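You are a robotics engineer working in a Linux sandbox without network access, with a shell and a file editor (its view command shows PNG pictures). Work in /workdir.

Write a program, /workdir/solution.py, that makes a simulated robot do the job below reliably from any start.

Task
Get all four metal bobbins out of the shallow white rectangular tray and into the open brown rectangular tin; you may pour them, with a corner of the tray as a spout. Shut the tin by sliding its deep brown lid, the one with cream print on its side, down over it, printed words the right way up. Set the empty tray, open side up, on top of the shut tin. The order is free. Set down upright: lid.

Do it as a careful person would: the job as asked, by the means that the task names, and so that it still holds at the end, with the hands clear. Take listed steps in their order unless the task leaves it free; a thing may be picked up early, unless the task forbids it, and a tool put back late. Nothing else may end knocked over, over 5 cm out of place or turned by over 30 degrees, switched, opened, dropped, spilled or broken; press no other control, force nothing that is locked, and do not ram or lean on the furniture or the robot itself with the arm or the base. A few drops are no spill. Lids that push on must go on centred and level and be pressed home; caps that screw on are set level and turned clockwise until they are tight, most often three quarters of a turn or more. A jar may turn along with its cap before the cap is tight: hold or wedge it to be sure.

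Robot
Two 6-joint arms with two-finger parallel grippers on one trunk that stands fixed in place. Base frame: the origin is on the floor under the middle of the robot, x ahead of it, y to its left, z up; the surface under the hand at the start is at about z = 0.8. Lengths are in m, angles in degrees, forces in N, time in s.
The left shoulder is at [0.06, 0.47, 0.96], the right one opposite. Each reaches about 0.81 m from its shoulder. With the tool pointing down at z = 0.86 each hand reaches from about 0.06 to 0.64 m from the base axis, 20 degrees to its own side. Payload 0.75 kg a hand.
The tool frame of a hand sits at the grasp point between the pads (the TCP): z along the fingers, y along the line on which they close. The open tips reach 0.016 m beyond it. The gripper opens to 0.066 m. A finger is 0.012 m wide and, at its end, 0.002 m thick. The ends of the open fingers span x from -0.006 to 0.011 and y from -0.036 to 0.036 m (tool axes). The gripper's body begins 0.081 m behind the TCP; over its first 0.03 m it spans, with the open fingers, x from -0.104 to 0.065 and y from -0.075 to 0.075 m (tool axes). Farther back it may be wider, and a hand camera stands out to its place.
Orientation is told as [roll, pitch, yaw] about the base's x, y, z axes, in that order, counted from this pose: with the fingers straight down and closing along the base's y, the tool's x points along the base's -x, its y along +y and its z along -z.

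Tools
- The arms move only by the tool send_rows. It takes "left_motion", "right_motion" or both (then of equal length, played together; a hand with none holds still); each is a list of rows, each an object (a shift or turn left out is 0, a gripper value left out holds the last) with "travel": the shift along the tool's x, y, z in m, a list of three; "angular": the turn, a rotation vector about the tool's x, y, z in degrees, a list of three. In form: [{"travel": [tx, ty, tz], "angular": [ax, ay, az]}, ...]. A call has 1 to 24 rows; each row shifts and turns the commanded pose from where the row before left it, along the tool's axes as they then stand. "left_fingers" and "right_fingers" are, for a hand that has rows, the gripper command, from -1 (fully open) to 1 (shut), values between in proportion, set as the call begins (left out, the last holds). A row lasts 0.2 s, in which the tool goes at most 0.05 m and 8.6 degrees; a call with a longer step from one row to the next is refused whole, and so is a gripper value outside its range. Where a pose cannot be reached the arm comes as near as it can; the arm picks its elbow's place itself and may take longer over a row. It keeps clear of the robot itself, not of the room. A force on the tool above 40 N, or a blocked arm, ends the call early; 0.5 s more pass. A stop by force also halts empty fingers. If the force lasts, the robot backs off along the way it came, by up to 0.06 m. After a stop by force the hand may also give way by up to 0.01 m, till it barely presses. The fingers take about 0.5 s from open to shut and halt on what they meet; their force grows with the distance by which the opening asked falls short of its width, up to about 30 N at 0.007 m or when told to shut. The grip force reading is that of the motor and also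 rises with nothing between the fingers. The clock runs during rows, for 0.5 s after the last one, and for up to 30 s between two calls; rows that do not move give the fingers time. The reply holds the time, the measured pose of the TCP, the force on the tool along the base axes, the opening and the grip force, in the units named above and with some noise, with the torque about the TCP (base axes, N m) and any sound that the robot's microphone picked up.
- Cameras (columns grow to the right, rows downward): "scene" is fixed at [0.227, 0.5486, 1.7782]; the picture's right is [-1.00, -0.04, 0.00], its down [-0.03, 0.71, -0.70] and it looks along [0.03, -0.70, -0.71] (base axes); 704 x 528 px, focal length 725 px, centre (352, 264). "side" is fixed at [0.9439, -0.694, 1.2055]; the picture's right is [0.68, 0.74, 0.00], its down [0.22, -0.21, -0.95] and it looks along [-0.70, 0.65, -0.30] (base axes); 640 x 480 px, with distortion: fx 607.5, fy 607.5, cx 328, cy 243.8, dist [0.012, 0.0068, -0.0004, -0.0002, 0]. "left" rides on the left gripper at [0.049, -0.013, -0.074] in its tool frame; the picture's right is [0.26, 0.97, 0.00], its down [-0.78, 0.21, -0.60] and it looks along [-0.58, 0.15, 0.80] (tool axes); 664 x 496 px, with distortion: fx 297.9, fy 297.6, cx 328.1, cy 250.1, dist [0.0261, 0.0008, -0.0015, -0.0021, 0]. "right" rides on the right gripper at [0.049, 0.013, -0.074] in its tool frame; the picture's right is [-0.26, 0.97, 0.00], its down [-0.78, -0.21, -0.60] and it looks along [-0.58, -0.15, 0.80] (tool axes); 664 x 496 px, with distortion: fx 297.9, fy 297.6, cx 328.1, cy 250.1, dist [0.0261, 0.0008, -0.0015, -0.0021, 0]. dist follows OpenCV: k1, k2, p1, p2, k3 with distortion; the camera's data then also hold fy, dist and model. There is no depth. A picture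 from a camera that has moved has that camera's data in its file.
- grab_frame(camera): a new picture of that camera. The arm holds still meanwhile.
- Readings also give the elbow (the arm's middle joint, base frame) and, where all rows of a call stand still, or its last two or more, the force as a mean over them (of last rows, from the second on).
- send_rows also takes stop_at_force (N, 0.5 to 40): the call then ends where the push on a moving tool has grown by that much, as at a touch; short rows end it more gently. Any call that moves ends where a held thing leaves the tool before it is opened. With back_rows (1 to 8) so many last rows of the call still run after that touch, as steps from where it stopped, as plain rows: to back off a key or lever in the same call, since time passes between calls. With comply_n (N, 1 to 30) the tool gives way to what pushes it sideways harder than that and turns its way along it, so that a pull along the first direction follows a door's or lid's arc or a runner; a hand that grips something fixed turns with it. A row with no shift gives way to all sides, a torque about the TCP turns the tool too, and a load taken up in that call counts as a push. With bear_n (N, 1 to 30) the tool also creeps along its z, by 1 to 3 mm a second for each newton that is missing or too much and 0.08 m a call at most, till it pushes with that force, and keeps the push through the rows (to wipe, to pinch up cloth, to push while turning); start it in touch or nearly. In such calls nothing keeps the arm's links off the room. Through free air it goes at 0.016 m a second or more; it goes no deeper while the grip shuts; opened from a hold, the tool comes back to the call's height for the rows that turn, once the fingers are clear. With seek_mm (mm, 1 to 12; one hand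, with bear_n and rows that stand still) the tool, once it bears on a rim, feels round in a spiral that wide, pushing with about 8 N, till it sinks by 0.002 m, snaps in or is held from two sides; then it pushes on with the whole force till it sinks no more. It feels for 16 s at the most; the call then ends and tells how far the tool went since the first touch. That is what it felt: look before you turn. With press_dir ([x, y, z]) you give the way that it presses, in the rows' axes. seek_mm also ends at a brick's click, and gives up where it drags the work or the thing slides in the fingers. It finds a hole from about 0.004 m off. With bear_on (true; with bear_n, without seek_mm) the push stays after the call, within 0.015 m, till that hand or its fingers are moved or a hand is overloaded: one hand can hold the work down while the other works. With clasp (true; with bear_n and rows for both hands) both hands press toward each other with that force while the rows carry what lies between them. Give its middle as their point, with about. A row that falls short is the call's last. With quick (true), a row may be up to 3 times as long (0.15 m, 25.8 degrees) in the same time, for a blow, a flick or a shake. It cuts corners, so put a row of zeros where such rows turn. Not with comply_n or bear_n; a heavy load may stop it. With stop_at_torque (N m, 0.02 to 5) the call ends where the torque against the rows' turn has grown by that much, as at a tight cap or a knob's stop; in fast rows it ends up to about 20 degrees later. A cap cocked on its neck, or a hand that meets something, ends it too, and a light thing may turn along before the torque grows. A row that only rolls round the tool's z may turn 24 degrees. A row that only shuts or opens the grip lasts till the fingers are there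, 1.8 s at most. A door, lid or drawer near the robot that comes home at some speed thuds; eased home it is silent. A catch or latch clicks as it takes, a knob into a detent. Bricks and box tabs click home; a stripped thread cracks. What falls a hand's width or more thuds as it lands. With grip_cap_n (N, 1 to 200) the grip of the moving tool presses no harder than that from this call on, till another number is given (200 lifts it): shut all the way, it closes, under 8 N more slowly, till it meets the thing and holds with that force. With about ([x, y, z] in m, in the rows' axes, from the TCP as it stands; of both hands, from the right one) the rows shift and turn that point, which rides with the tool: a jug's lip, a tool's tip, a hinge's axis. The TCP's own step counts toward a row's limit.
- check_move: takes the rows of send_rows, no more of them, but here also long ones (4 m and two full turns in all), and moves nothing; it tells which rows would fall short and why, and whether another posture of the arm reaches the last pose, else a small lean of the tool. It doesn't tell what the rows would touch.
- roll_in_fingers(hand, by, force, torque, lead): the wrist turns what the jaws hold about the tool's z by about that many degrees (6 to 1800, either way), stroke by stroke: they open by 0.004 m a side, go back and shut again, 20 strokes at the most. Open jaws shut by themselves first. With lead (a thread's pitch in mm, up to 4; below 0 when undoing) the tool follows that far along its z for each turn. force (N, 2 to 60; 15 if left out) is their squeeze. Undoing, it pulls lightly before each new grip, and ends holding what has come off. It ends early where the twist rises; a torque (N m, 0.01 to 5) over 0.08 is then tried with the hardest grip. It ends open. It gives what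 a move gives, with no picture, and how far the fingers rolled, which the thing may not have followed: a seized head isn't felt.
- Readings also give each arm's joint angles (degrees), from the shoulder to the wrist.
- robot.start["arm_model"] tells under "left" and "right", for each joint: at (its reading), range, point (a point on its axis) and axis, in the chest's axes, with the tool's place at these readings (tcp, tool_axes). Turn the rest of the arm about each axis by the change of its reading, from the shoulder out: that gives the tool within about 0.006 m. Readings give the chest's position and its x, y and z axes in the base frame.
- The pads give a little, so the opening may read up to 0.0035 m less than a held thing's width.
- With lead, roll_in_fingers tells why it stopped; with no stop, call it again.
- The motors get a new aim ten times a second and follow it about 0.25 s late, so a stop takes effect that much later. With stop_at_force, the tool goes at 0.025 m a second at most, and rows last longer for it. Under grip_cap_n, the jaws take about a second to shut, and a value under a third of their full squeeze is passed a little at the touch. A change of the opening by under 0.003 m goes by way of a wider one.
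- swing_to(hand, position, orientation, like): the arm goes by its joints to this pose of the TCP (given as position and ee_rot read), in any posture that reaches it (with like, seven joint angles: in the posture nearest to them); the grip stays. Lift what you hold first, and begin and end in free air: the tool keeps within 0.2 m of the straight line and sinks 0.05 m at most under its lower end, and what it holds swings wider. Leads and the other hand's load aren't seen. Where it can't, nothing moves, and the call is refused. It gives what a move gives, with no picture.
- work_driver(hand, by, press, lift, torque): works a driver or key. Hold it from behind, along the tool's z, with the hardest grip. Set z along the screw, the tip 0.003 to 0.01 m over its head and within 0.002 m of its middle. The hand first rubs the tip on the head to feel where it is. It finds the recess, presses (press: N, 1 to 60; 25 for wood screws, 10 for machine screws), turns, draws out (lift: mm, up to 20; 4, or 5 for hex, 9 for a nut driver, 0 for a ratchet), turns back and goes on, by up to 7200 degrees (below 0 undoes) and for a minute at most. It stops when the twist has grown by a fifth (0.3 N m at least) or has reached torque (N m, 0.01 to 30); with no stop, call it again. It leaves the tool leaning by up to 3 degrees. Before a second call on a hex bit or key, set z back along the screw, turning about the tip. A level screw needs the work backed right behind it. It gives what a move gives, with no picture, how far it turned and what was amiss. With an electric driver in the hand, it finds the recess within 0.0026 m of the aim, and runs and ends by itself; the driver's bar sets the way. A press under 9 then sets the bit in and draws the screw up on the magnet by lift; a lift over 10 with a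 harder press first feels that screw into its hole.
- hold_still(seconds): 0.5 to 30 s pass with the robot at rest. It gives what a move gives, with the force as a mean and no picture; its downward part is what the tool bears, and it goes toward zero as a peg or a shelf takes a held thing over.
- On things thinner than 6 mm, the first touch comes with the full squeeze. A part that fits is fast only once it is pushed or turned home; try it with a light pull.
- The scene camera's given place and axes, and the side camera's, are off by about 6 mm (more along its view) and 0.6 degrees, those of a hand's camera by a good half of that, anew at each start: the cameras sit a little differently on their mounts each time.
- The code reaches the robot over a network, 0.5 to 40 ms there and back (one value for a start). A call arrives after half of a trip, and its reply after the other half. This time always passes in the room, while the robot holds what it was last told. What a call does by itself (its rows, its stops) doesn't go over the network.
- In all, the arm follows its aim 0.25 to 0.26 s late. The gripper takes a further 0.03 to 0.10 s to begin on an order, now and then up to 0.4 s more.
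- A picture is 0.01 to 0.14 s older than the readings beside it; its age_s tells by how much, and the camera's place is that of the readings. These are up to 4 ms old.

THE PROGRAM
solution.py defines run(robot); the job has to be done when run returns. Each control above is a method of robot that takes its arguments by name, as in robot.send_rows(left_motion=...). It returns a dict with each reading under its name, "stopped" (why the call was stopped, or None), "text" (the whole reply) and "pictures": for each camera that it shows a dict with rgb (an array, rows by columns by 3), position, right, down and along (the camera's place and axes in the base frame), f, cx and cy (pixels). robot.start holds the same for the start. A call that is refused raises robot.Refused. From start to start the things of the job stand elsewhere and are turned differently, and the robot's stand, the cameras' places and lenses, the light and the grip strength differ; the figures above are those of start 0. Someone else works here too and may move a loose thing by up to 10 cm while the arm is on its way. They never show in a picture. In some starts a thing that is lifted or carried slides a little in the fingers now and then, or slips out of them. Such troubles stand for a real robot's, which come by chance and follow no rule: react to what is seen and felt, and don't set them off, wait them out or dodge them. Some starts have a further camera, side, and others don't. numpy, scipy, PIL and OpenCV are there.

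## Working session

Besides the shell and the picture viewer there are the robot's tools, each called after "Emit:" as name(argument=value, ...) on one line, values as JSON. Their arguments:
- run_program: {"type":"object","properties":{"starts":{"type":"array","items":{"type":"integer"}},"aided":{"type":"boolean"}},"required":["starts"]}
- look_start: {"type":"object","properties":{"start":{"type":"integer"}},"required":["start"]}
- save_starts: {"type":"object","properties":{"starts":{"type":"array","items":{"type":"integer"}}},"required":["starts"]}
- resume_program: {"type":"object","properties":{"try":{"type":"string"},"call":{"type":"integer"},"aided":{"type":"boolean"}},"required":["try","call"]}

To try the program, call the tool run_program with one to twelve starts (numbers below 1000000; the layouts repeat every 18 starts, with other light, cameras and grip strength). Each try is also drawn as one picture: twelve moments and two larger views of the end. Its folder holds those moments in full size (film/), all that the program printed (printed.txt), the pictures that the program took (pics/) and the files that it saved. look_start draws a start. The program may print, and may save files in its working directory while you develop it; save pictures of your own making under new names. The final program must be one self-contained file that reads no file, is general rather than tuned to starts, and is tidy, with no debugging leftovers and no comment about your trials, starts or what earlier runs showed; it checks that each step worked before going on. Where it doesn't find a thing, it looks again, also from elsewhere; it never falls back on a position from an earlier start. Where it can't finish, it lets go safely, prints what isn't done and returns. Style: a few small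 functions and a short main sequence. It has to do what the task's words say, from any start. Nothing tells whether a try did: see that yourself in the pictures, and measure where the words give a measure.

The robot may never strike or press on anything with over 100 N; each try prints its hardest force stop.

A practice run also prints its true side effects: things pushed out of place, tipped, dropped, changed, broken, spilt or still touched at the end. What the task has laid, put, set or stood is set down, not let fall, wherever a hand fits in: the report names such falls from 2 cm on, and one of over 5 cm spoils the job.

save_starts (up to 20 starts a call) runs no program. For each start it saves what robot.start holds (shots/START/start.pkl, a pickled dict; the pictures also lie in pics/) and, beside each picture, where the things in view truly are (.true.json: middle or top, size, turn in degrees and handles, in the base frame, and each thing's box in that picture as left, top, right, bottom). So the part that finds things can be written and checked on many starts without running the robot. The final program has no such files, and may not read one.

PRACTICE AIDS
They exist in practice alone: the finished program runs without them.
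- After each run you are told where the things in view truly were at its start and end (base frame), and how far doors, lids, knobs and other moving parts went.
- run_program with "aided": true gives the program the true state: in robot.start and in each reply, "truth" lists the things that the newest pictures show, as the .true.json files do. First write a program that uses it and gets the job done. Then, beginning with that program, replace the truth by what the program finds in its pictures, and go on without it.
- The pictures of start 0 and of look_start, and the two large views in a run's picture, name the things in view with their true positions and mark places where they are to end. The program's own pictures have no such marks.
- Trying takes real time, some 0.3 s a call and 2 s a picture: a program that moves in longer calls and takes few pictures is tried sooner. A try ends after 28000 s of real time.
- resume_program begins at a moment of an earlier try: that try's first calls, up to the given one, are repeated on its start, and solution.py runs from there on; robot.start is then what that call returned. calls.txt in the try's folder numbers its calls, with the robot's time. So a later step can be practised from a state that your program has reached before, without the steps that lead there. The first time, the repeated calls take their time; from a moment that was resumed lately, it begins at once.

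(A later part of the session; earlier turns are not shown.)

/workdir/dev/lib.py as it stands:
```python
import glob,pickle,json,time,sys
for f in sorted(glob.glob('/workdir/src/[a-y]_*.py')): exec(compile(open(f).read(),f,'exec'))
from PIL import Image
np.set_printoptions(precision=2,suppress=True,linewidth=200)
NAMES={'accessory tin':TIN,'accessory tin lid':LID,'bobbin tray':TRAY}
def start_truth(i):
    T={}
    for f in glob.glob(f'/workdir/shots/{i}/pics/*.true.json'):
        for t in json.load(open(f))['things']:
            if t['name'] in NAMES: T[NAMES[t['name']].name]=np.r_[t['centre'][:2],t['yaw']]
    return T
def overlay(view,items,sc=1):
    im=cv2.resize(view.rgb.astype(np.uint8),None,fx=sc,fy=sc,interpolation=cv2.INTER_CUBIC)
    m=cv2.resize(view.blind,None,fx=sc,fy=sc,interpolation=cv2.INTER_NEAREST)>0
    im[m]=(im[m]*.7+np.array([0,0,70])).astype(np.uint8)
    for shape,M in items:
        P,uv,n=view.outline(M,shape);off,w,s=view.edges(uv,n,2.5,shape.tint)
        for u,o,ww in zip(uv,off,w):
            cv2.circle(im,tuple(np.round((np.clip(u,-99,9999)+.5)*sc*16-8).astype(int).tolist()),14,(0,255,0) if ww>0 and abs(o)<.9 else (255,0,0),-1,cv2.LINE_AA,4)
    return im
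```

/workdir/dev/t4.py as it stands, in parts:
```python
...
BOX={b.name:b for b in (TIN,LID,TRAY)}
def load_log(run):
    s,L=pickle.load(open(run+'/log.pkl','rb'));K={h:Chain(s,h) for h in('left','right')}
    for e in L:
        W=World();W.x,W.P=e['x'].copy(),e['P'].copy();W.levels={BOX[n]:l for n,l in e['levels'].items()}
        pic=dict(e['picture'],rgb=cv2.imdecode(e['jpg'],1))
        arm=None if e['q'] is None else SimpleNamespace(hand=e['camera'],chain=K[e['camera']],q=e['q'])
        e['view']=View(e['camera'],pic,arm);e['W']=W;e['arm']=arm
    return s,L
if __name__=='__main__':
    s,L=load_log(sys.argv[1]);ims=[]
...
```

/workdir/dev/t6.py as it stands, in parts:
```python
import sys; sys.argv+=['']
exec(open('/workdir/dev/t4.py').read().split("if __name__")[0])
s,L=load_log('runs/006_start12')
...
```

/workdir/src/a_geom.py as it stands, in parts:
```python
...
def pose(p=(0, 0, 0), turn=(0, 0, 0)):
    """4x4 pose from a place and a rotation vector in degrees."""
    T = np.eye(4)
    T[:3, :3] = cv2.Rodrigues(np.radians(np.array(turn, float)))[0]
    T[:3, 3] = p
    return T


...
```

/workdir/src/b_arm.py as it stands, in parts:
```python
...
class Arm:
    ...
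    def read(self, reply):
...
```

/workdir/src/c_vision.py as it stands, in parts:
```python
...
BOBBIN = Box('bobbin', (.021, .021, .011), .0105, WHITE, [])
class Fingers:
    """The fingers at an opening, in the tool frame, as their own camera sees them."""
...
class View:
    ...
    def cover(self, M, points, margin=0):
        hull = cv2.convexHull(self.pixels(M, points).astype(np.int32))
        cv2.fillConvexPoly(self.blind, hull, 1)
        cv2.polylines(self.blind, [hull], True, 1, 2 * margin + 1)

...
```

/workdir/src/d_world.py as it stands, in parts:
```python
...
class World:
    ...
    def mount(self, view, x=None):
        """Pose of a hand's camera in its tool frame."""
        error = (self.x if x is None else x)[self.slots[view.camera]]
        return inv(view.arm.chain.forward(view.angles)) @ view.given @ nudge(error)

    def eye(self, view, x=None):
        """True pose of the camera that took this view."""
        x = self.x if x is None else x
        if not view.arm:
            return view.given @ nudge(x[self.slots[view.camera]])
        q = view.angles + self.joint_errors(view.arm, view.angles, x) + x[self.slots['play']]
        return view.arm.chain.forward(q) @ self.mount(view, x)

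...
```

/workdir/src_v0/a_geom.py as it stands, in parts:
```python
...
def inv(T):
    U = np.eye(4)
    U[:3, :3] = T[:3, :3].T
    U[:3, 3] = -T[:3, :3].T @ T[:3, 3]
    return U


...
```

```bash
cd /workdir && cat > dev/build.sh <<'EOF'
#!/bin/sh
cd /workdir; if [ "$1" = final ]; then cat src/[a-y]_*.py > solution.py; else cat src/[a-y]_*.py dev/z_log.py > solution.py; fi; python3 -m py_compile solution.py && wc -l solution.py
EOF
chmod +x dev/build.sh; dev/build.sh
```

```text
1075 solution.py
```

Emit:
run_program(starts=[0], aided=true)

```text
start 0: the program ran to its end; ended at 318 s after 243 calls; force stops 0; side effects: none; picture: runs/007_start0/film.png
truly, at the start (base frame, m): full bobbin middle [0.363, -0.077, 0.809], turned -90.0 degrees; accessory tin middle [0.324, -0.233, 0.837], turned -105.0 degrees; empty bobbin middle [0.363, -0.127, 0.809], turned -90.0 degrees; empty bobbin middle [0.397, -0.127, 0.809], turned -90.0 degrees; full bobbin middle [0.397, -0.077, 0.809], turned -90.0 degrees; accessory tin lid middle [0.358, -0.46, 0.837], turned -109.0 degrees; bobbin tray middle [0.38, -0.102, 0.806], turned -90.0 degrees; folding knee lever arm middle [0.701, 0.578, 0.851], turned to -0.0 degrees (shut 0.0, open 80.0); clutch knob middle [0.81, 0.515, 1.038], turned to 0.0 degrees (shut 0.0, open 60.0); hand wheel middle [0.81, 0.534, 1.037], turned to 0.0 degrees (shut 0.0, open 360.0); stitch width slider middle [0.754, 0.691, 1.033], slid to 0.0 (shut 0.0, open 0.062); leather panel middle [0.57, -0.4, 0.801], turned -87.0 degrees; leather wax tin middle [0.56, -0.55, 0.811], turned -90.0 degrees
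truly, at the end (base frame, m): full bobbin middle [0.327, -0.255, 0.82], turned -105.0 degrees; accessory tin middle [0.33, -0.24, 0.837], turned -105.0 degrees; empty bobbin middle [0.332, -0.23, 0.82], turned -90.0 degrees; empty bobbin middle [0.335, -0.229, 0.809], turned -120.0 degrees; full bobbin middle [0.326, -0.255, 0.809], turned -120.0 degrees; accessory tin lid middle [0.329, -0.24, 0.842], turned -105.0 degrees; bobbin tray middle [0.328, -0.244, 0.885], turned -106.0 degrees; leather panel middle [0.57, -0.4, 0.801], turned -87.0 degrees; leather wax tin middle [0.56, -0.55, 0.811], turned -90.0 degrees
truly, parts that move: folding knee lever arm turns from 0 (shut) to 80 (open) degrees: -0 at the start, -0 to -0 on the way, -0 at the end; clutch knob turns from 0 (shut) to 60 (open) degrees: 0 at the start, 0 to 0 on the way, 0 at the end; hand wheel turns from 0 (shut) to 360 (open) degrees: 0 at the start, 0 to 0 on the way, 0 at the end; stitch width slider slides from 0 (shut) to 62 (open) mm: 0 at the start, 0 to 0 on the way, 0 at the end
 -1.  -0. ] [ 0.  -0.2 -0.1] F -2.8 w 0.0223 
      g218 z 0.873 err [-0.8  0.  -1.3] [ 0.3 -0.2 -0.1] F 4.4 w 0.0223 
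      g219 z 0.857 err [-1.4 -0.7 -1.5] [-0.1  0.2  0.1] F 6.3 w 0.0223 
      g220 z 0.843 err [-1.7 -0.7 -0.9] [-0.1  0.3 -0. ] F 5.4 w 0.0223 
      g221 z 0.831 err [-0.6 -0.9 -1.5] [-0.3  0.  -0.4] F 4.9 w 0.0223 
      g222 z 0.821 err [-0.1 -0.6 -1.1] [-0.1 -0.2 -0.3] F 6.3 w 0.0223 
   grip 223 right 0 -> 0.0021 force 29.9
      g224 z 0.825 err [-1.  -1.8 -5.9] [-0.5  0.3 -0.1] F -5.3 w 0.0021 rel [-139.2   13.4  -36. ] dyaw 15.0 tilt 0 0 base [0.329, -0.24, 0.842] est-true [-2.   7.5 -1.8]
      g225 z 0.837 err [-2.5 -4.1 -7.7] [-1.   0.7  0.1] F -9.8 w 0.0021 rel [-136.8   12.   -26. ] dyaw 15.0 tilt 1 0 base [0.329, -0.24, 0.842] est-true [-1.4  7.3 -1.6]
      g226 z 0.854 err [ 0.9 -0.2 -0.4] [ 0.1 -0.2 -0.1] F -9.2 w 0.0021 rel [-141.7   14.8   -1. ] dyaw 15.0 tilt 1 0 base [0.329, -0.24, 0.842] est-true [-2.1  7.1 -2.3]
   load 229 tray change [0. 0. 0. 0. 0. 0.] rel [ -5.5 124.8 125. ] dyaw 0.0 tilt 0 0 base [0.329, -0.24, 0.842] est-true [ 1.6  7.1 -2. ]
   spot 229 right lid True share 1.00 at 0.328 -0.236 75.3 moved 0.5 true err [-0.7  4.4] 0.3
      g231 z 0.934 err [-1.2 -0.3  0.9] [ 0.1 -0.1 -0.2] F 6.0 w 0.0021 rel [ 2.7 -2.4 80. ] dyaw 0.0 tilt 1 0 base [0.329, -0.24, 0.842] est-true [ 1.1  6.1 -2.1]
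      g232 z 0.921 err [-1.6 -0.2 -0.4] [-0.1  0.1 -0.2] F 6.5 w 0.0021 rel [ 2.7 -2.4 66. ] dyaw 0.0 tilt 1 0 base [0.329, -0.24, 0.842] est-true [ 0.8  6.2 -2.4]
      g233 z 0.911 err [-1.  -0.4 -1.6] [-0.2  0.2 -0.2] F 6.1 w 0.0021 rel [ 2.4 -1.4 55. ] dyaw 0.0 tilt 0 0 base [0.329, -0.24, 0.842] est-true [ 0.4  6.  -2.6]
      g234 z 0.904 err [ 0.1 -0.6 -0.5] [-0.1  0.2  0.4] F 5.4 w 0.0021 rel [ 3.2 -0.2 49. ] dyaw 0.0 tilt 1 0 base [0.329, -0.24, 0.842] est-true [ 0.4  6.9 -2.5]
      g235 z 0.899 err [ 0.1 -1.3 -0.4] [-0.1  0.  -0.3] F 7.0 w 0.0021 rel [ 3.2 -0.2 44. ] dyaw -1.0 tilt 1 0 base [0.329, -0.24, 0.842] est-true [ 0.4  6.1 -2.4]
   grip 236 right 0.022 -> 0.0219 force 0.0
      g237 z 0.905 err [-2.4 -2.4 -5.8] [-0.8  0.5 -0.2] F -9.8 w 0.0219 
      g238 z 0.917 err [-0.9 -0.7 -0.3] [-0.1 -0.   0.1] F -8.7 w 0.0219 
   spot 242 right tray True share 0.99 at 0.328 -0.240 -104.9 moved 3.0 true err [-0.2  4.1] 1.1
right [-0.01  0.57 -0.56  1.77 -0.1   0.3  -0.54  0.09] [-1.34  1.67 -5.71 -0.28 -0.31  0.25]
left [0. 0. 0. 0. 0. 0. 0. 0.] [ 0.15 -2.24 -0.15  0.04  0.09  0.03]
real 644 cpu 43 calls 243
```

View /workdir/runs/007_start0/film.png

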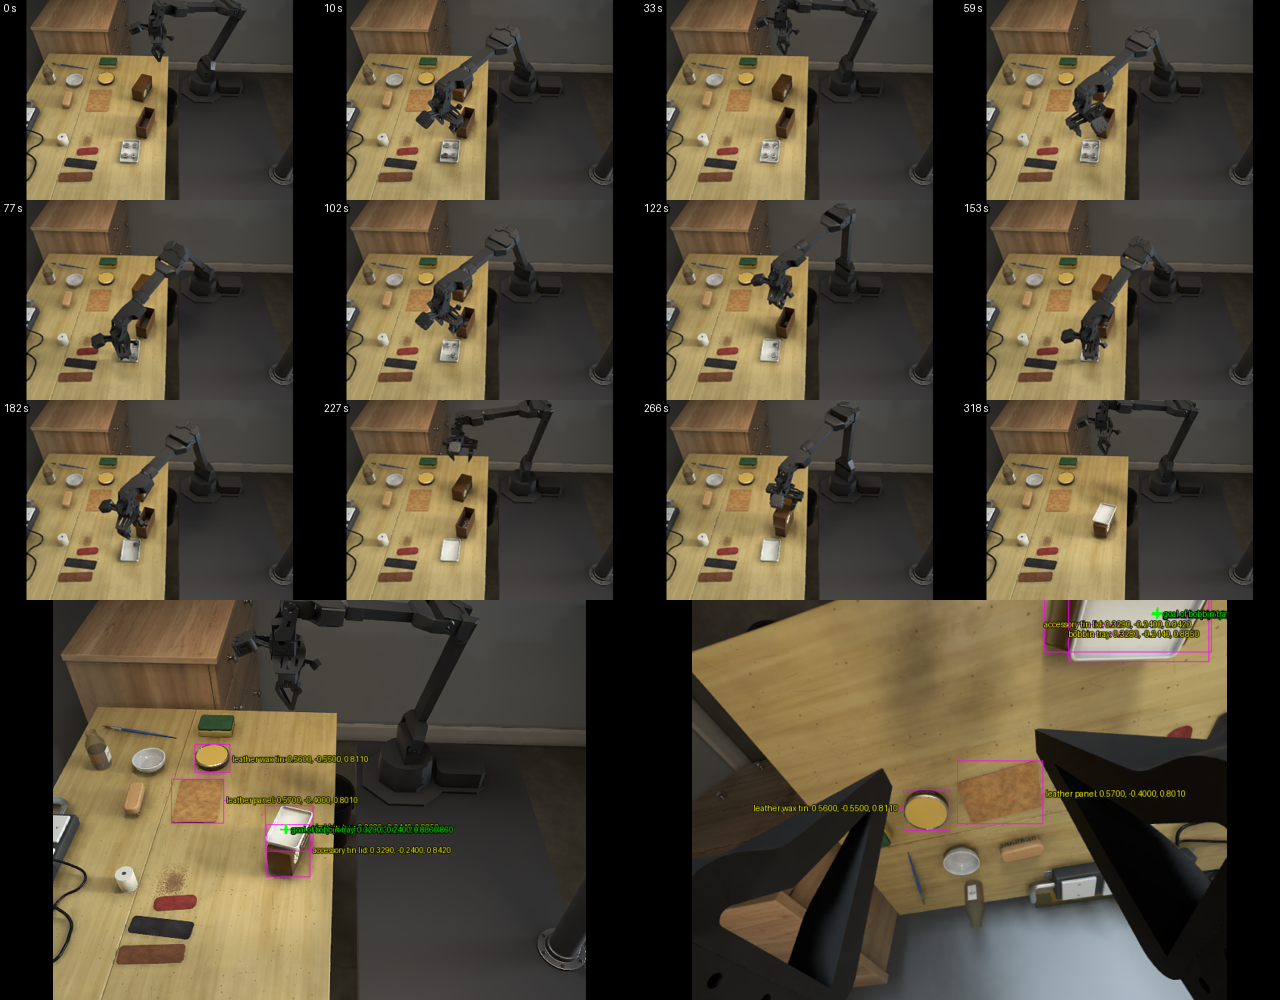

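```bash
cd /workdir; cut -c1-200 runs/007_start0/printed.txt
```

```text
   spot 4 right tin True share 0.80 at 0.321 -0.235 76.0 moved 398.0 true err [-2.6 -1.8] 1.0
   spot 7 right tray True share 1.00 at 0.377 -0.102 -88.9 moved 390.8 true err [-2.8 -0.1] 1.1
   spot 11 left lid False share 0.00 at 0.000 0.000 0.0 moved 0.0 true err [-358.  460.] -71.0
   spot 13 left lid False share 0.00 at 0.000 0.000 0.0 moved 0.0 true err [-358.  460.] -71.0
   spot 15 left lid False share 0.00 at 0.000 0.000 0.0 moved 0.0 true err [-358.  460.] -71.0
   spot 17 left lid False share 0.00 at 0.000 0.000 0.0 moved 0.0 true err [-358.  460.] -71.0
   spot 21 right lid True share 0.86 at 0.353 -0.460 72.3 moved 579.4 true err [-5.2  0.4] 1.3
   spot 24 right tin True share 0.84 at 0.320 -0.234 75.9 moved 1.8 true err [-3.7 -0.8] 0.9
   spot 24 right tray True share 0.89 at 0.375 -0.101 -89.4 moved 0.9 true err [-4.6  1. ] 0.6
   spot 24 right lid True share 0.96 at 0.358 -0.457 71.7 moved 2.7 true err [-0.3  3. ] 0.7
   spot 26 right tin True share 1.00 at 0.322 -0.229 75.4 moved 0.7 true err [-2.1  3.5] 0.4
   spot 26 right tray True share 0.94 at 0.377 -0.098 -89.5 moved 0.2 true err [-3.1  4. ] 0.5
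   spot 29 right tray True share 1.00 at 0.377 -0.098 -89.5 moved 0.2 true err [-3.2  4.2] 0.5
   spot 31 right tray True share 0.94 at 0.377 -0.098 -89.5 moved 0.2 true err [-3.   4.2] 0.5
   spot 34 right tray True share 1.00 at 0.377 -0.098 -89.5 moved 0.2 true err [-3.  4.] 0.5
   bobbins 34 [-3.5  4. ] [-3.   3.5] [-3.  4.] [-2.5  3.5]
   spot 36 right tray True share 0.98 at 0.377 -0.098 -89.5 moved 0.2 true err [-3.2  4. ] 0.5
   bobbins 36 [-3.   4.5]
   grip 37 right 0.033 -> 0.033 force 0.1
      g39 z 0.892 err [ 0.4 -0.7  0.4] [-0.1 -0.1 -0.1] F -1.6 w 0.033 
      g40 z 0.874 err [-1.3 -0.  -3.2] [-0.2  0.3  0.3] F 4.0 w 0.033 
      g41 z 0.858 err [-1.1  0.5 -2.2] [-0.1  0.2 -0.2] F 5.8 w 0.033 
      g42 z 0.844 err [-0.1 -1.2 -2.1] [-0.4  0.  -0.2] F 5.5 w 0.033 
      g43 z 0.832 err [ 0.  -0.6 -2.1] [-0.3  0.   0.3] F 5.4 w 0.033 
      g44 z 0.822 err [ 0.4 -1.  -2.4] [-0.2  0.2  0. ] F 9.0 w 0.0328 
   grip 45 right 0 -> 0.0191 force 29.5
      g46 z 0.826 err [-1.1 -1.4 -4.6] [-0.4  0.4  0. ] F -3.9 w 0.0191 
      g47 z 0.838 err [ -1.8  -2.6 -11.5] [-1.   0.9 -0. ] F -9.2 w 0.0191 
      g48 z 0.855 err [ 0.4 -1.2  0.1] [-0.3  0.2  0.1] F -9.3 w 0.0191 
   spot 51 right tin True share 0.87 at 0.322 -0.229 75.3 moved 0.2 true err [-1.8  3.5] 0.3
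      g53 z 0.908 err [-0.2  0.1  0.1] [ 0.1 -0.2 -0.1] F 5.5 w 0.0191 
      g54 z 0.892 err [-0.8 -0.1 -0.3] [-0.   0.   0.1] F 6.5 w 0.0191 
      g55 z 0.878 err [0.2 0.7 0.7] [ 0.  -0.   0.2] F 7.6 w 0.0191 
      g56 z 0.866 err [-0.5 -0.2  0.3] [-0.2  0.2 -0.2] F 6.8 w 0.0191 
      g57 z 0.856 err [ 0.7 -0.1  0.7] [ 0.2 -0.2 -0.2] F 6.2 w 0.0191 
   grip 58 right 0.033 -> 0.0331 force 0.0
      g59 z 0.862 err [-2.6 -1.1 -5.1] [-0.2  0.9  0.2] F -10.0 w 0.0331 
      g60 z 0.874 err [ 0.2 -0.8 -0.5] [-0.   0.1 -0.1] F -9.7 w 0.0331 
      g61 z 0.891 err [ 0.4 -0.6 -0.5] [-0.   0.  -0.1] F -9.8 w 0.0331 
   spot 65 right tray True share 1.00 at 0.377 -0.098 -89.6 moved 0.7 true err [-2.6  6.8] 0.4
   bobbins 65 [-3.1  5.8] [-3.1  6.3] [-2.6  6.3]
   spot 67 right tray True share 0.98 at 0.378 -0.099 -89.6 moved 0.5 true err [-2.4  6.3] 0.4
   bobbins 67 [-2.6  5.8]
   grip 68 right 0.033 -> 0.0331 force 0.1
      g70 z 0.892 err [-0.4  0.2  0.2] [ 0.2 -0.2  0.1] F -1.9 w 0.0331 
      g71 z 0.874 err [0.2 0.1 1.7] [0.2 0.1 0.1] F 6.4 w 0.0331 
      g72 z 0.858 err [ 0.4 -0.9 -0.1] [-0.1 -0.1  0.1] F 5.9 w 0.0331 
      g73 z 0.844 err [ 0.9 -0.6 -0.2] [-0.2 -0.1  0. ] F 6.6 w 0.0331 
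      g74 z 0.832 err [ 0.1 -0.1 -0.7] [-0.3 -0.  -0.2] F 5.3 w 0.0331 
      g75 z 0.822 err [-0.5 -0.  -0.5] [-0.1  0.1 -0.1] F 5.6 w 0.0331 
   grip 76 right 0 -> 0.0193 force 30.2
      g77 z 0.826 err [-2.2 -2.1 -5.7] [-0.5  0.7  0.1] F -6.6 w 0.0193 
      g78 z 0.838 err [-1.1 -2.1 -7.6] [-0.7  0.7 -0.1] F -10.2 w 0.0193 
      g79 z 0.855 err [ 0.9 -1.1 -0.1] [-0.3  0.1 -0.1] F -9.0 w 0.0193 
   spot 82 right tin True share 0.84 at 0.323 -0.230 75.2 moved 0.2 true err [-1.3  3.2] 0.2
      g84 z 0.908 err [ 0.4 -0.   0.3] [ 0.  -0.2 -0.1] F 6.9 w 0.0193 
      g85 z 0.892 err [-1.1  0.7 -0.4] [-0.   0.   0.1] F 6.4 w 0.0193 
      g86 z 0.878 err [-0.6  1.2 -0. ] [-0.1  0.   0.3] F 6.4 w 0.0193 
      g87 z 0.866 err [ 0.9 -1.1  0.1] [0.2 0.1 0.1] F 6.7 w 0.0193 
      g88 z 0.856 err [ 1.5 -0.8  0.3] [ 0.1 -0.2 -0. ] F 6.3 w 0.0193 
   grip 89 right 0.033 -> 0.0329 force 0.1
      g90 z 0.862 err [-2.6 -1.7 -5.7] [-0.6  0.7  0. ] F -8.8 w 0.0329 
      g91 z 0.874 err [-0.5  0.4 -2. ] [ 0.1  0.1 -0.1] F -9.8 w 0.0329 
      g92 z 0.891 err [-0.5 -0.1  1.4] [-0.   0.1  0.4] F -9.1 w 0.0329 
   spot 96 right tray True share 1.00 at 0.378 -0.099 -89.7 moved 0.3 true err [-1.2  7.2] 0.3
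   bobbins 96 [-1.7  6.2] [-1.7  6.7]
   spot 98 right tray True share 0.99 at 0.377 -0.099 -89.6 moved 0.4 true err [-1.5  7. ] 0.4
   bobbins 98 [-2.2  6.7]
   grip 99 right 0.033 -> 0.0328 force 0.1
      g101 z 0.892 err [-0.8  0.1 -2.3] [-0.2  0.1 -0.1] F -1.1 w 0.0328 
      g102 z 0.874 err [-1.4  0.5 -3.4] [0.  0.  0.2] F 3.3 w 0.0328 
      g103 z 0.858 err [-0.3 -0.3 -0.3] [-0.1  0.   0. ] F 4.9 w 0.0328 
      g104 z 0.844 err [0.2 0.3 0.2] [-0.1  0.1  0.1] F 4.8 w 0.0328 
      g105 z 0.832 err [-0.2 -0.1 -1.1] [-0.   0.1  0. ] F 6.2 w 0.0328 
      g106 z 0.822 err [-0.2 -0.1 -1.3] [-0.   0.1  0.1] F 5.7 w 0.0328 
   grip 107 right 0 -> 0.0198 force 30.2
      g108 z 0.826 err [-0.8 -2.  -4.9] [-0.5  0.4  0. ] F -4.4 w 0.0198 
      g109 z 0.838 err [ -1.   -2.4 -10. ] [-0.9  0.7  0.1] F -7.8 w 0.0198 
      g110 z 0.855 err [ 0.9 -0.1  2. ] [ 0.3 -0.2  0. ] F -8.5 w 0.0198 
   spot 113 right tin True share 0.86 at 0.323 -0.230 75.3 moved 0.1 true err [-1.2  3.1] 0.3
      g115 z 0.908 err [-0.9  0.2  0.1] [ 0.2 -0.3  0.2] F 5.9 w 0.0198 
      g116 z 0.892 err [-0.3  0.5 -0.6] [-0.1  0.3  0.3] F 5.4 w 0.0198 
      g117 z 0.878 err [ 0.7 -0.7  0.6] [ 0.  -0.2 -0.2] F 6.5 w 0.0198 
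      g118 z 0.866 err [ 0.6 -0.7 -0.4] [-0.1 -0.1 -0. ] F 6.7 w 0.0198 
      g119 z 0.856 err [1.  0.6 0. ] [-0.1 -0.1  0. ] F 6.9 w 0.0198 
   grip 120 right 0.033 -> 0.033 force 0.1
      g121 z 0.862 err [-2.8 -1.2 -5.3] [-0.4  0.9  0. ] F -9.4 w 0.033 
      g122 z 0.874 err [ 0.4 -0.3 -0.5] [-0.2  0.1 -0. ] F -9.6 w 0.033 
      g123 z 0.891 err [-0.3 -1.4  0.1] [-0.2  0.  -0. ] F -8.9 w 0.033 
   spot 127 right tray True share 1.00 at 0.378 -0.099 -89.6 moved 0.3 true err [-0.3  7.8] 0.4
   bobbins 127 [-0.8  6.8]
   spot 129 right tray True share 0.92 at 0.378 -0.099 -89.6 moved 0.1 true err [-0.3  7.9] 0.4
   bobbins 129 [-0.3  7.3] [12.7  8.8]
   grip 130 right 0.033 -> 0.0331 force 0.1
      g132 z 0.892 err [0.4 0.7 1.5] [-0.1 -0.2  0.1] F -0.9 w 0.0331 
      g133 z 0.874 err [-0.8  0.5 -1.5] [ 0.2 -0.2 -0.2] F 5.5 w 0.0331 
      g134 z 0.858 err [0.1 0.3 0.6] [-0.   0.1 -0.2] F 4.7 w 0.0331 
      g135 z 0.844 err [-0.4 -0.5 -0. ] [-0.1  0.  -0.2] F 7.0 w 0.0331 
      g136 z 0.832 err [0.3 0.2 0.2] [ 0.2 -0.1  0.2] F 5.9 w 0.0331 
      g137 z 0.822 err [-0.5 -1.4 -1.8] [-0.5  0.4 -0.1] F 5.3 w 0.0331 
   grip 138 right 0 -> 0.0196 force 30.2
      g139 z 0.826 err [-0.9 -1.8 -4.9] [-0.5  0.4  0. ] F -5.7 w 0.0196 
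      g140 z 0.838 err [-1.6 -2.7 -6.9] [-0.8  0.6  0.1] F -10.4 w 0.0196 
      g141 z 0.855 err [ 0.2 -0.8 -0.1] [ 0.  -0.  -0.5] F -9.0 w 0.0196 
   spot 144 right tin True share 0.86 at 0.323 -0.230 75.4 moved 0.1 true err [-0.7  3.4] 0.4
      g146 z 0.908 err [-0.6  0.3 -0.4] [-0.1 -0.3 -0.2] F 5.6 w 0.0196 
      g147 z 0.892 err [-1.3  1.2 -0.2] [0.1 0.3 0.2] F 6.6 w 0.0196 
      g148 z 0.878 err [ 0.4 -0.2 -0.6] [-0.   0.  -0.2] F 6.1 w 0.0196 
      g149 z 0.866 err [ 1.  -0.3  0.2] [-0.  -0.  -0.2] F 7.1 w 0.0196 
      g150 z 0.856 err [ 0.3 -1.3  0.5] [-0.1  0.1 -0. ] F 6.5 w 0.0196 
   grip 151 right 0.033 -> 0.0331 force 0.0
      g152 z 0.862 err [-2.4 -1.9 -5.5] [-0.6  0.7  0.3] F -9.4 w 0.0331 
      g153 z 0.874 err [-0.8  0.1 -1.8] [-0.   0.2 -0.4] F -9.7 w 0.0331 
      g154 z 0.891 err [-0.7  0.3  0.5] [0.2 0.  0.1] F -9.8 w 0.0331 
   spot 158 right tray True share 1.00 at 0.378 -0.099 -89.6 moved 0.2 true err [-0.2  7.7] 0.4
   bobbins 158
   spot 161 right lid True share 0.99 at 0.360 -0.458 71.8 moved 0.2 true err [2.2 2.2] 0.8
   spot 163 right lid True share 1.00 at 0.360 -0.458 71.7 moved 0.6 true err [1.6 2.1] 0.7
   spot 163 right tin True share 0.84 at 0.323 -0.229 75.4 moved 0.3 true err [-0.8  3.7] 0.4
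   spot 165 right lid True share 1.00 at 0.359 -0.457 71.8 moved 0.1 true err [1.5 2.8] 0.8
      g168 z 0.899 err [-1.5 -0.3 -2.2] [ 0.1  0.4 -0.1] F 6.9 w 0.0658 
      g169 z 0.885 err [-0.3 -0.5 -1.1] [ 0.1  0.5 -0.2] F 6.2 w 0.0658 
      g170 z 0.873 err [-0.2 -0.4  0.7] [-0.3 -0.1  0.1] F 6.6 w 0.0658 
      g171 z 0.863 err [-0.1  0.7 -0.3] [0.  0.1 0.1] F 7.9 w 0.0658 
   grip 172 right 0 -> 0.0569 force 29.8
      g173 z 0.868 err [-3.2 -0.4 -4.2] [-0.1  0.6  0. ] F -9.8 w 0.0569 rel [211.5  87.7   1. ] dyaw -4.0 tilt 1 0 base [0.324, -0.233, 0.837] est-true [ 2.2  3.  -0.6]
      g174 z 0.880 err [-2.  -0.3 -1.9] [-0.1  0.5  0.1] F -11.5 w 0.0569 rel [211.2  88.7  16. ] dyaw -4.0 tilt 0 0 base [0.324, -0.233, 0.837] est-true [ 2.3  3.  -1.3]
      g175 z 0.897 err [-0.1  0.5  0.1] [ 0.4 -0.3 -0.2] F -10.9 w 0.0569 rel [210.   89.4  35. ] dyaw -4.0 tilt 1 0 base [0.324, -0.233, 0.837] est-true [ 2.8  2.6 -1.2]
   load 178 lid change [-0.47  0.36 -4.99 -0.08  0.85  0.01] rel [ -3.2  89.2 115. ] dyaw -1.0 tilt 1 0 base [0.324, -0.233, 0.837] est-true [ 0.2  4.8 -0.5]
   spot 178 right tin False share 0.71 at 0.323 -0.229 75.3 moved 0.0 true err [-0.8  3.7] 0.3
   load 180 lid change [-1.13 -0.18  0.37  0.02  0.53 -0.23] rel [ 49.4  74.3 151. ] dyaw -33.0 tilt 1 0 base [0.324, -0.233, 0.837] est-true [0.4 4.9 0.5]
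   spot 180 right tin True share 0.96 at 0.323 -0.229 75.3 moved 0.1 true err [-0.9  3.6] 0.3
      g182 z 0.974 err [-0.9 -1.   0.6] [-0.2 -0.2 -0.3] F 5.4 w 0.0569 rel [-16.  -29.1 108. ] dyaw 0.0 tilt 24 0 base [0.324, -0.233, 0.837] est-true [-1.   5.1  1.4]
      g183 z 0.960 err [-0.6  0.6 -0.4] [ 0.1 -0.3 -0. ] F 5.2 w 0.0569 rel [-16.5 -27.2  94. ] dyaw 0.0 tilt 24 0 base [0.324, -0.233, 0.837] est-true [-1.1  5.   0.4]
      g184 z 0.949 err [-0.4 -0.2 -0.6] [-0.1  0.  -0. ] F 5.7 w 0.0569 rel [-14.1 -24.5  83. ] dyaw 0.0 tilt 23 0 base [0.324, -0.233, 0.837] est-true [-1.3  4.8  0.3]
      g185 z 0.944 err [ 0.3 -0.8 -0.3] [-0.3 -0.  -0.1] F 6.5 w 0.0569 rel [-10.8 -21.5  78. ] dyaw 0.0 tilt 24 0 base [0.324, -0.233, 0.837] est-true [-1.4  4.9  0.6]
      g186 z 0.943 err [ 0.9 -0.6 -4.8] [-0.5  0.2 -0.1] F -2.5 w 0.0569 rel [ -6.  -20.2  72. ] dyaw 0.0 tilt 24 0 base [0.324, -0.233, 0.837] est-true [-1.   5.2  1.1]
      g187 z 0.942 err [-0.8 -0.9 -0.6] [ 0.1 -0.2 -0.4] F -1.3 w 0.0569 rel [ -4.9 -21.8  76. ] dyaw -1.0 tilt 23 0 base [0.323, -0.236, 0.837] est-true [-1.   4.3  0.4]
      g188 z 0.940 err [-0.4 -1.4 -0.2] [-0.3  0.2 -0.3] F -1.8 w 0.0569 rel [ -3.3 -21.3  74. ] dyaw -2.0 tilt 23 0 base [0.323, -0.238, 0.837] est-true [-1.3  4.5  0.4]
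      g189 z 0.937 err [ 0.3 -0.5  0.4] [ 0.  -0.4 -0.1] F -1.9 w 0.0569 rel [ -1.1 -21.8  72. ] dyaw -2.0 tilt 22 0 base [0.323, -0.239, 0.837] est-true [-0.9  4.6  0.5]
      g190 z 0.936 err [ 1.1 -0.6  0.5] [-0.  -0.3 -0. ] F -1.7 w 0.0569 rel [  1.  -20.4  70. ] dyaw -1.0 tilt 22 0 base [0.323, -0.239, 0.837] est-true [-0.6  4.4  0.4]
      g191 z 0.937 err [-1.9 -3.9 -2.7] [-0.1  0.3 -0.1] F -2.0 w 0.0569 rel [  1.2 -17.2  69. ] dyaw -1.0 tilt 21 0 base [0.322, -0.242, 0.837] est-true [-0.5  4.4 -0.3]
      g192 z 0.938 err [-0.2 -0.2 -1.3] [-0.3 -0.1  0. ] F -4.0 w 0.0569 rel [ -1.  -11.7  70. ] dyaw 0.0 tilt 18 0 base [0.324, -0.24, 0.837] est-true [-1.   3.7  0.4]
      g193 z 0.938 err [-0.7  1.1  0.2] [ 0.3  0.2 -0.1] F -3.8 w 0.0569 rel [ 0.4 -9.2 71. ] dyaw 0.0 tilt 14 0 base [0.326, -0.239, 0.837] est-true [-0.4  4.3 -0.1]
      g194 z 0.937 err [ 0.  -0.2  0.5] [ 0.2 -0.   0. ] F -3.6 w 0.0569 rel [ 0.6 -6.1 70. ] dyaw 0.0 tilt 10 0 base [0.328, -0.24, 0.837] est-true [-0.6  4.  -0.1]
      g195 z 0.935 err [ 0.2  0.1 -0.1] [-0.  -0.1  0.1] F -4.2 w 0.0569 rel [ 0.8 -2.9 67. ] dyaw 0.0 tilt 7 0 base [0.329, -0.24, 0.837] est-true [-0.6  4.4  0.6]
      g196 z 0.931 err [ 0.2  0.2 -0. ] [-0.2  0.1 -0. ] F -3.0 w 0.0569 rel [ 0.5 -1.9 63. ] dyaw 0.0 tilt 4 0 base [0.33, -0.24, 0.837] est-true [-0.1  4.   0.5]
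      g197 z 0.924 err [ 0.1 -0.3  0.7] [0.1 0.1 0. ] F -2.8 w 0.0569 rel [ 1.   0.3 57. ] dyaw 0.0 tilt 1 0 base [0.33, -0.24, 0.837] est-true [-0.4  3.9 -0.3]
      g198 z 0.914 err [-0.  -1.1 -0.3] [ 0.1 -0.2 -0.1] F 5.9 w 0.0569 rel [ 0.3 -1.  45. ] dyaw 0.0 tilt 1 0 base [0.33, -0.241, 0.837] est-true [-0.1  3.7  0.7]
      g199 z 0.902 err [-0.5 -2.1 -1.8] [-0.5  0.1 -0.2] F 5.5 w 0.0569 rel [ 1.2 -0.7 32. ] dyaw 0.0 tilt 0 0 base [0.33, -0.241, 0.837] est-true [-0.4  4.   0.2]
      g200 z 0.890 err [-1.2 -0.5 -1.7] [-0.3  0.2  0.1] F 5.4 w 0.0569 rel [-1.  -0.3 20. ] dyaw 0.0 tilt 0 0 base [0.329, -0.241, 0.837] est-true [-1.   3.6  0.3]
      g201 z 0.880 err [-0.5  0.1 -0.1] [-0.  -0.1  0.1] F 6.6 w 0.0569 rel [ 0.  0. 12.] dyaw 0.0 tilt 1 0 base [0.329, -0.24, 0.837] est-true [-0.5  3.9 -0.1]
      g202 z 0.873 err [-0.4 -0.2  0.4] [ 0.2 -0.1 -0.2] F 8.6 w 0.0569 rel [0. 0. 5.] dyaw 0.0 tilt 1 0 base [0.329, -0.24, 0.837] est-true [-0.4  3.6  0.4]
      g203 z 0.865 err [1.6 1.2 7. ] [ 0.3 -0.4 -0. ] F 27.5 w 0.0574 rel [0. 0. 5.] dyaw 0.0 tilt 0 0 base [0.33, -0.24, 0.837] est-true [-0.   4.6 -0.6]
      g204 z 0.873 err [ 0.   0.2 -1.2] [ 0.1 -0.   0.1] F 22.5 w 0.057 rel [0. 0. 5.] dyaw 0.0 tilt 0 0 base [0.33, -0.24, 0.837] est-true [ 0.   4.7 -0.8]
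      g206 z 0.870 err [-2.5 -2.8 -6.2] [-0.6  0.7  0.1] F -9.8 w 0.0658 
      g207 z 0.882 err [-0.5 -0.6 -1. ] [-0.1  0.3 -0.2] F -9.7 w 0.0658 
      g208 z 0.899 err [ 0.1 -0.7 -0.3] [-0.1 -0.2 -0.2] F -9.6 w 0.0658 
   spot 212 right lid True share 0.90 at 0.329 -0.236 75.4 moved 1.8 true err [-0.3  4.3] 0.4
   spot 214 right tray True share 0.87 at 0.377 -0.099 -89.6 moved 0.1 true err [-0.6  8.2] 0.4
   grip 215 right 0.022 -> 0.0223 force 0.2
      g217 z 0.891 err [-0.5 -1.  -0. ] [ 0.  -0.2 -0.1] F -2.8 w 0.0223 
      g218 z 0.873 err [-0.8  0.  -1.3] [ 0.3 -0.2 -0.1] F 4.4 w 0.0223 
      g219 z 0.857 err [-1.4 -0.7 -1.5] [-0.1  0.2  0.1] F 6.3 w 0.0223 
      g220 z 0.843 err [-1.7 -0.7 -0.9] [-0.1  0.3 -0. ] F 5.4 w 0.0223 
      g221 z 0.831 err [-0.6 -0.9 -1.5] [-0.3  0.  -0.4] F 4.9 w 0.0223 
      g222 z 0.821 err [-0.1 -0.6 -1.1] [-0.1 -0.2 -0.3] F 6.3 w 0.0223 
   grip 223 right 0 -> 0.0021 force 29.9
      g224 z 0.825 err [-1.  -1.8 -5.9] [-0.5  0.3 -0.1] F -5.3 w 0.0021 rel [-139.2   13.4  -36. ] dyaw 15.0 tilt 0 0 base [0.329, -0.24, 0.842] est-true [-2.   7.5 -1.8]
      g225 z 0.837 err [-2.5 -4.1 -7.7] [-1.   0.7  0.1] F -9.8 w 0.0021 rel [-136.8   12.   -26. ] dyaw 15.0 tilt 1 0 base [0.329, -0.24, 0.842] est-true [-1.4  7.3 -1.6]
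      g226 z 0.854 err [ 0.9 -0.2 -0.4] [ 0.1 -0.2 -0.1] F -9.2 w 0.0021 rel [-141.7   14.8   -1. ] dyaw 15.0 tilt 1 0 base [0.329, -0.24, 0.842] est-true [-2.1  7.1 -2.3]
   load 229 tray change [0. 0. 0. 0. 0. 0.] rel [ -5.5 124.8 125. ] dyaw 0.0 tilt 0 0 base [0.329, -0.24, 0.842] est-true [ 1.6  7.1 -2. ]
   spot 229 right lid True share 1.00 at 0.328 -0.236 75.3 moved 0.5 true err [-0.7  4.4] 0.3
      g231 z 0.934 err [-1.2 -0.3  0.9] [ 0.1 -0.1 -0.2] F 6.0 w 0.0021 rel [ 2.7 -2.4 80. ] dyaw 0.0 tilt 1 0 base [0.329, -0.24, 0.842] est-true [ 1.1  6.1 -2.1]
      g232 z 0.921 err [-1.6 -0.2 -0.4] [-0.1  0.1 -0.2] F 6.5 w 0.0021 rel [ 2.7 -2.4 66. ] dyaw 0.0 tilt 1 0 base [0.329, -0.24, 0.842] est-true [ 0.8  6.2 -2.4]
      g233 z 0.911 err [-1.  -0.4 -1.6] [-0.2  0.2 -0.2] F 6.1 w 0.0021 rel [ 2.4 -1.4 55. ] dyaw 0.0 tilt 0 0 base [0.329, -0.24, 0.842] est-true [ 0.4  6.  -2.6]
      g234 z 0.904 err [ 0.1 -0.6 -0.5] [-0.1  0.2  0.4] F 5.4 w 0.0021 rel [ 3.2 -0.2 49. ] dyaw 0.0 tilt 1 0 base [0.329, -0.24, 0.842] est-true [ 0.4  6.9 -2.5]
      g235 z 0.899 err [ 0.1 -1.3 -0.4] [-0.1  0.  -0.3] F 7.0 w 0.0021 rel [ 3.2 -0.2 44. ] dyaw -1.0 tilt 1 0 base [0.329, -0.24, 0.842] est-true [ 0.4  6.1 -2.4]
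   grip 236 right 0.022 -> 0.0219 force 0.0
      g237 z 0.905 err [-2.4 -2.4 -5.8] [-0.8  0.5 -0.2] F -9.8 w 0.0219 
      g238 z 0.917 err [-0.9 -0.7 -0.3] [-0.1 -0.   0.1] F -8.7 w 0.0219 
   spot 242 right tray True share 0.99 at 0.328 -0.240 -104.9 moved 3.0 true err [-0.2  4.1] 1.1
right [-0.01  0.57 -0.56  1.77 -0.1   0.3  -0.54  0.09] [-1.34  1.67 -5.71 -0.28 -0.31  0.25]
left [0. 0. 0. 0. 0. 0. 0. 0.] [ 0.15 -2.24 -0.15  0.04  0.09  0.03]
real 644 cpu 43 calls 243
```

```bash
cd /workdir && cat > dev/ov.py <<'EOF'
# python3 dev/ov.py run out n1 n2 ...   overlays of logged views
exec(open('/workdir/dev/t4.py').read().split("if __name__")[0])
BOX['bobbin']=BOBBIN
def prepared(L,k):
    e=L[k];v=e['view'];W=L[min(k+1,len(L)-1)]['W'];items=[]
    if e['arm']:
        M=inv(W.mount(v))
        for part in Fingers(e['width']).parts: v.cover(M,part)
    lv=dict(e['W'].levels);lv.update(W.levels);W=copy.copy(W);W.levels=lv
    if e['load']:
        b=BOX[e['load'][0]];nxt=L[min(k+1,len(L)-1)]['load'];held=e['load'][1]
        if b is not BOBBIN: items.append((b,M@held))
    return e,v,W,items
if __name__=='__main__':
    s,L=load_log(sys.argv[1]);ims=[]
    for k,e in enumerate(L):
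        if str(e['n']) in sys.argv[3:]:
            e,v,W,items=prepared(L,k)
            im=overlay(v,items+[(b,inv(W.eye(v))@W.pose(b)) for b in W.levels],1);cv2.putText(im,str(e['n']),(5,20),0,.7,(255,255,0),2);ims.append(cv2.resize(im,(664,496)))
    while len(ims)%2: ims.append(ims[0]*0)
    Image.fromarray(np.vstack([np.hstack(ims[i:i+2]) for i in range(0,len(ims),2)])).save(sys.argv[2])
EOF
python3 dev/ov.py runs/007_start0 pics/a.png 4 51 178 229 129 212
```

```text
(no output)
```

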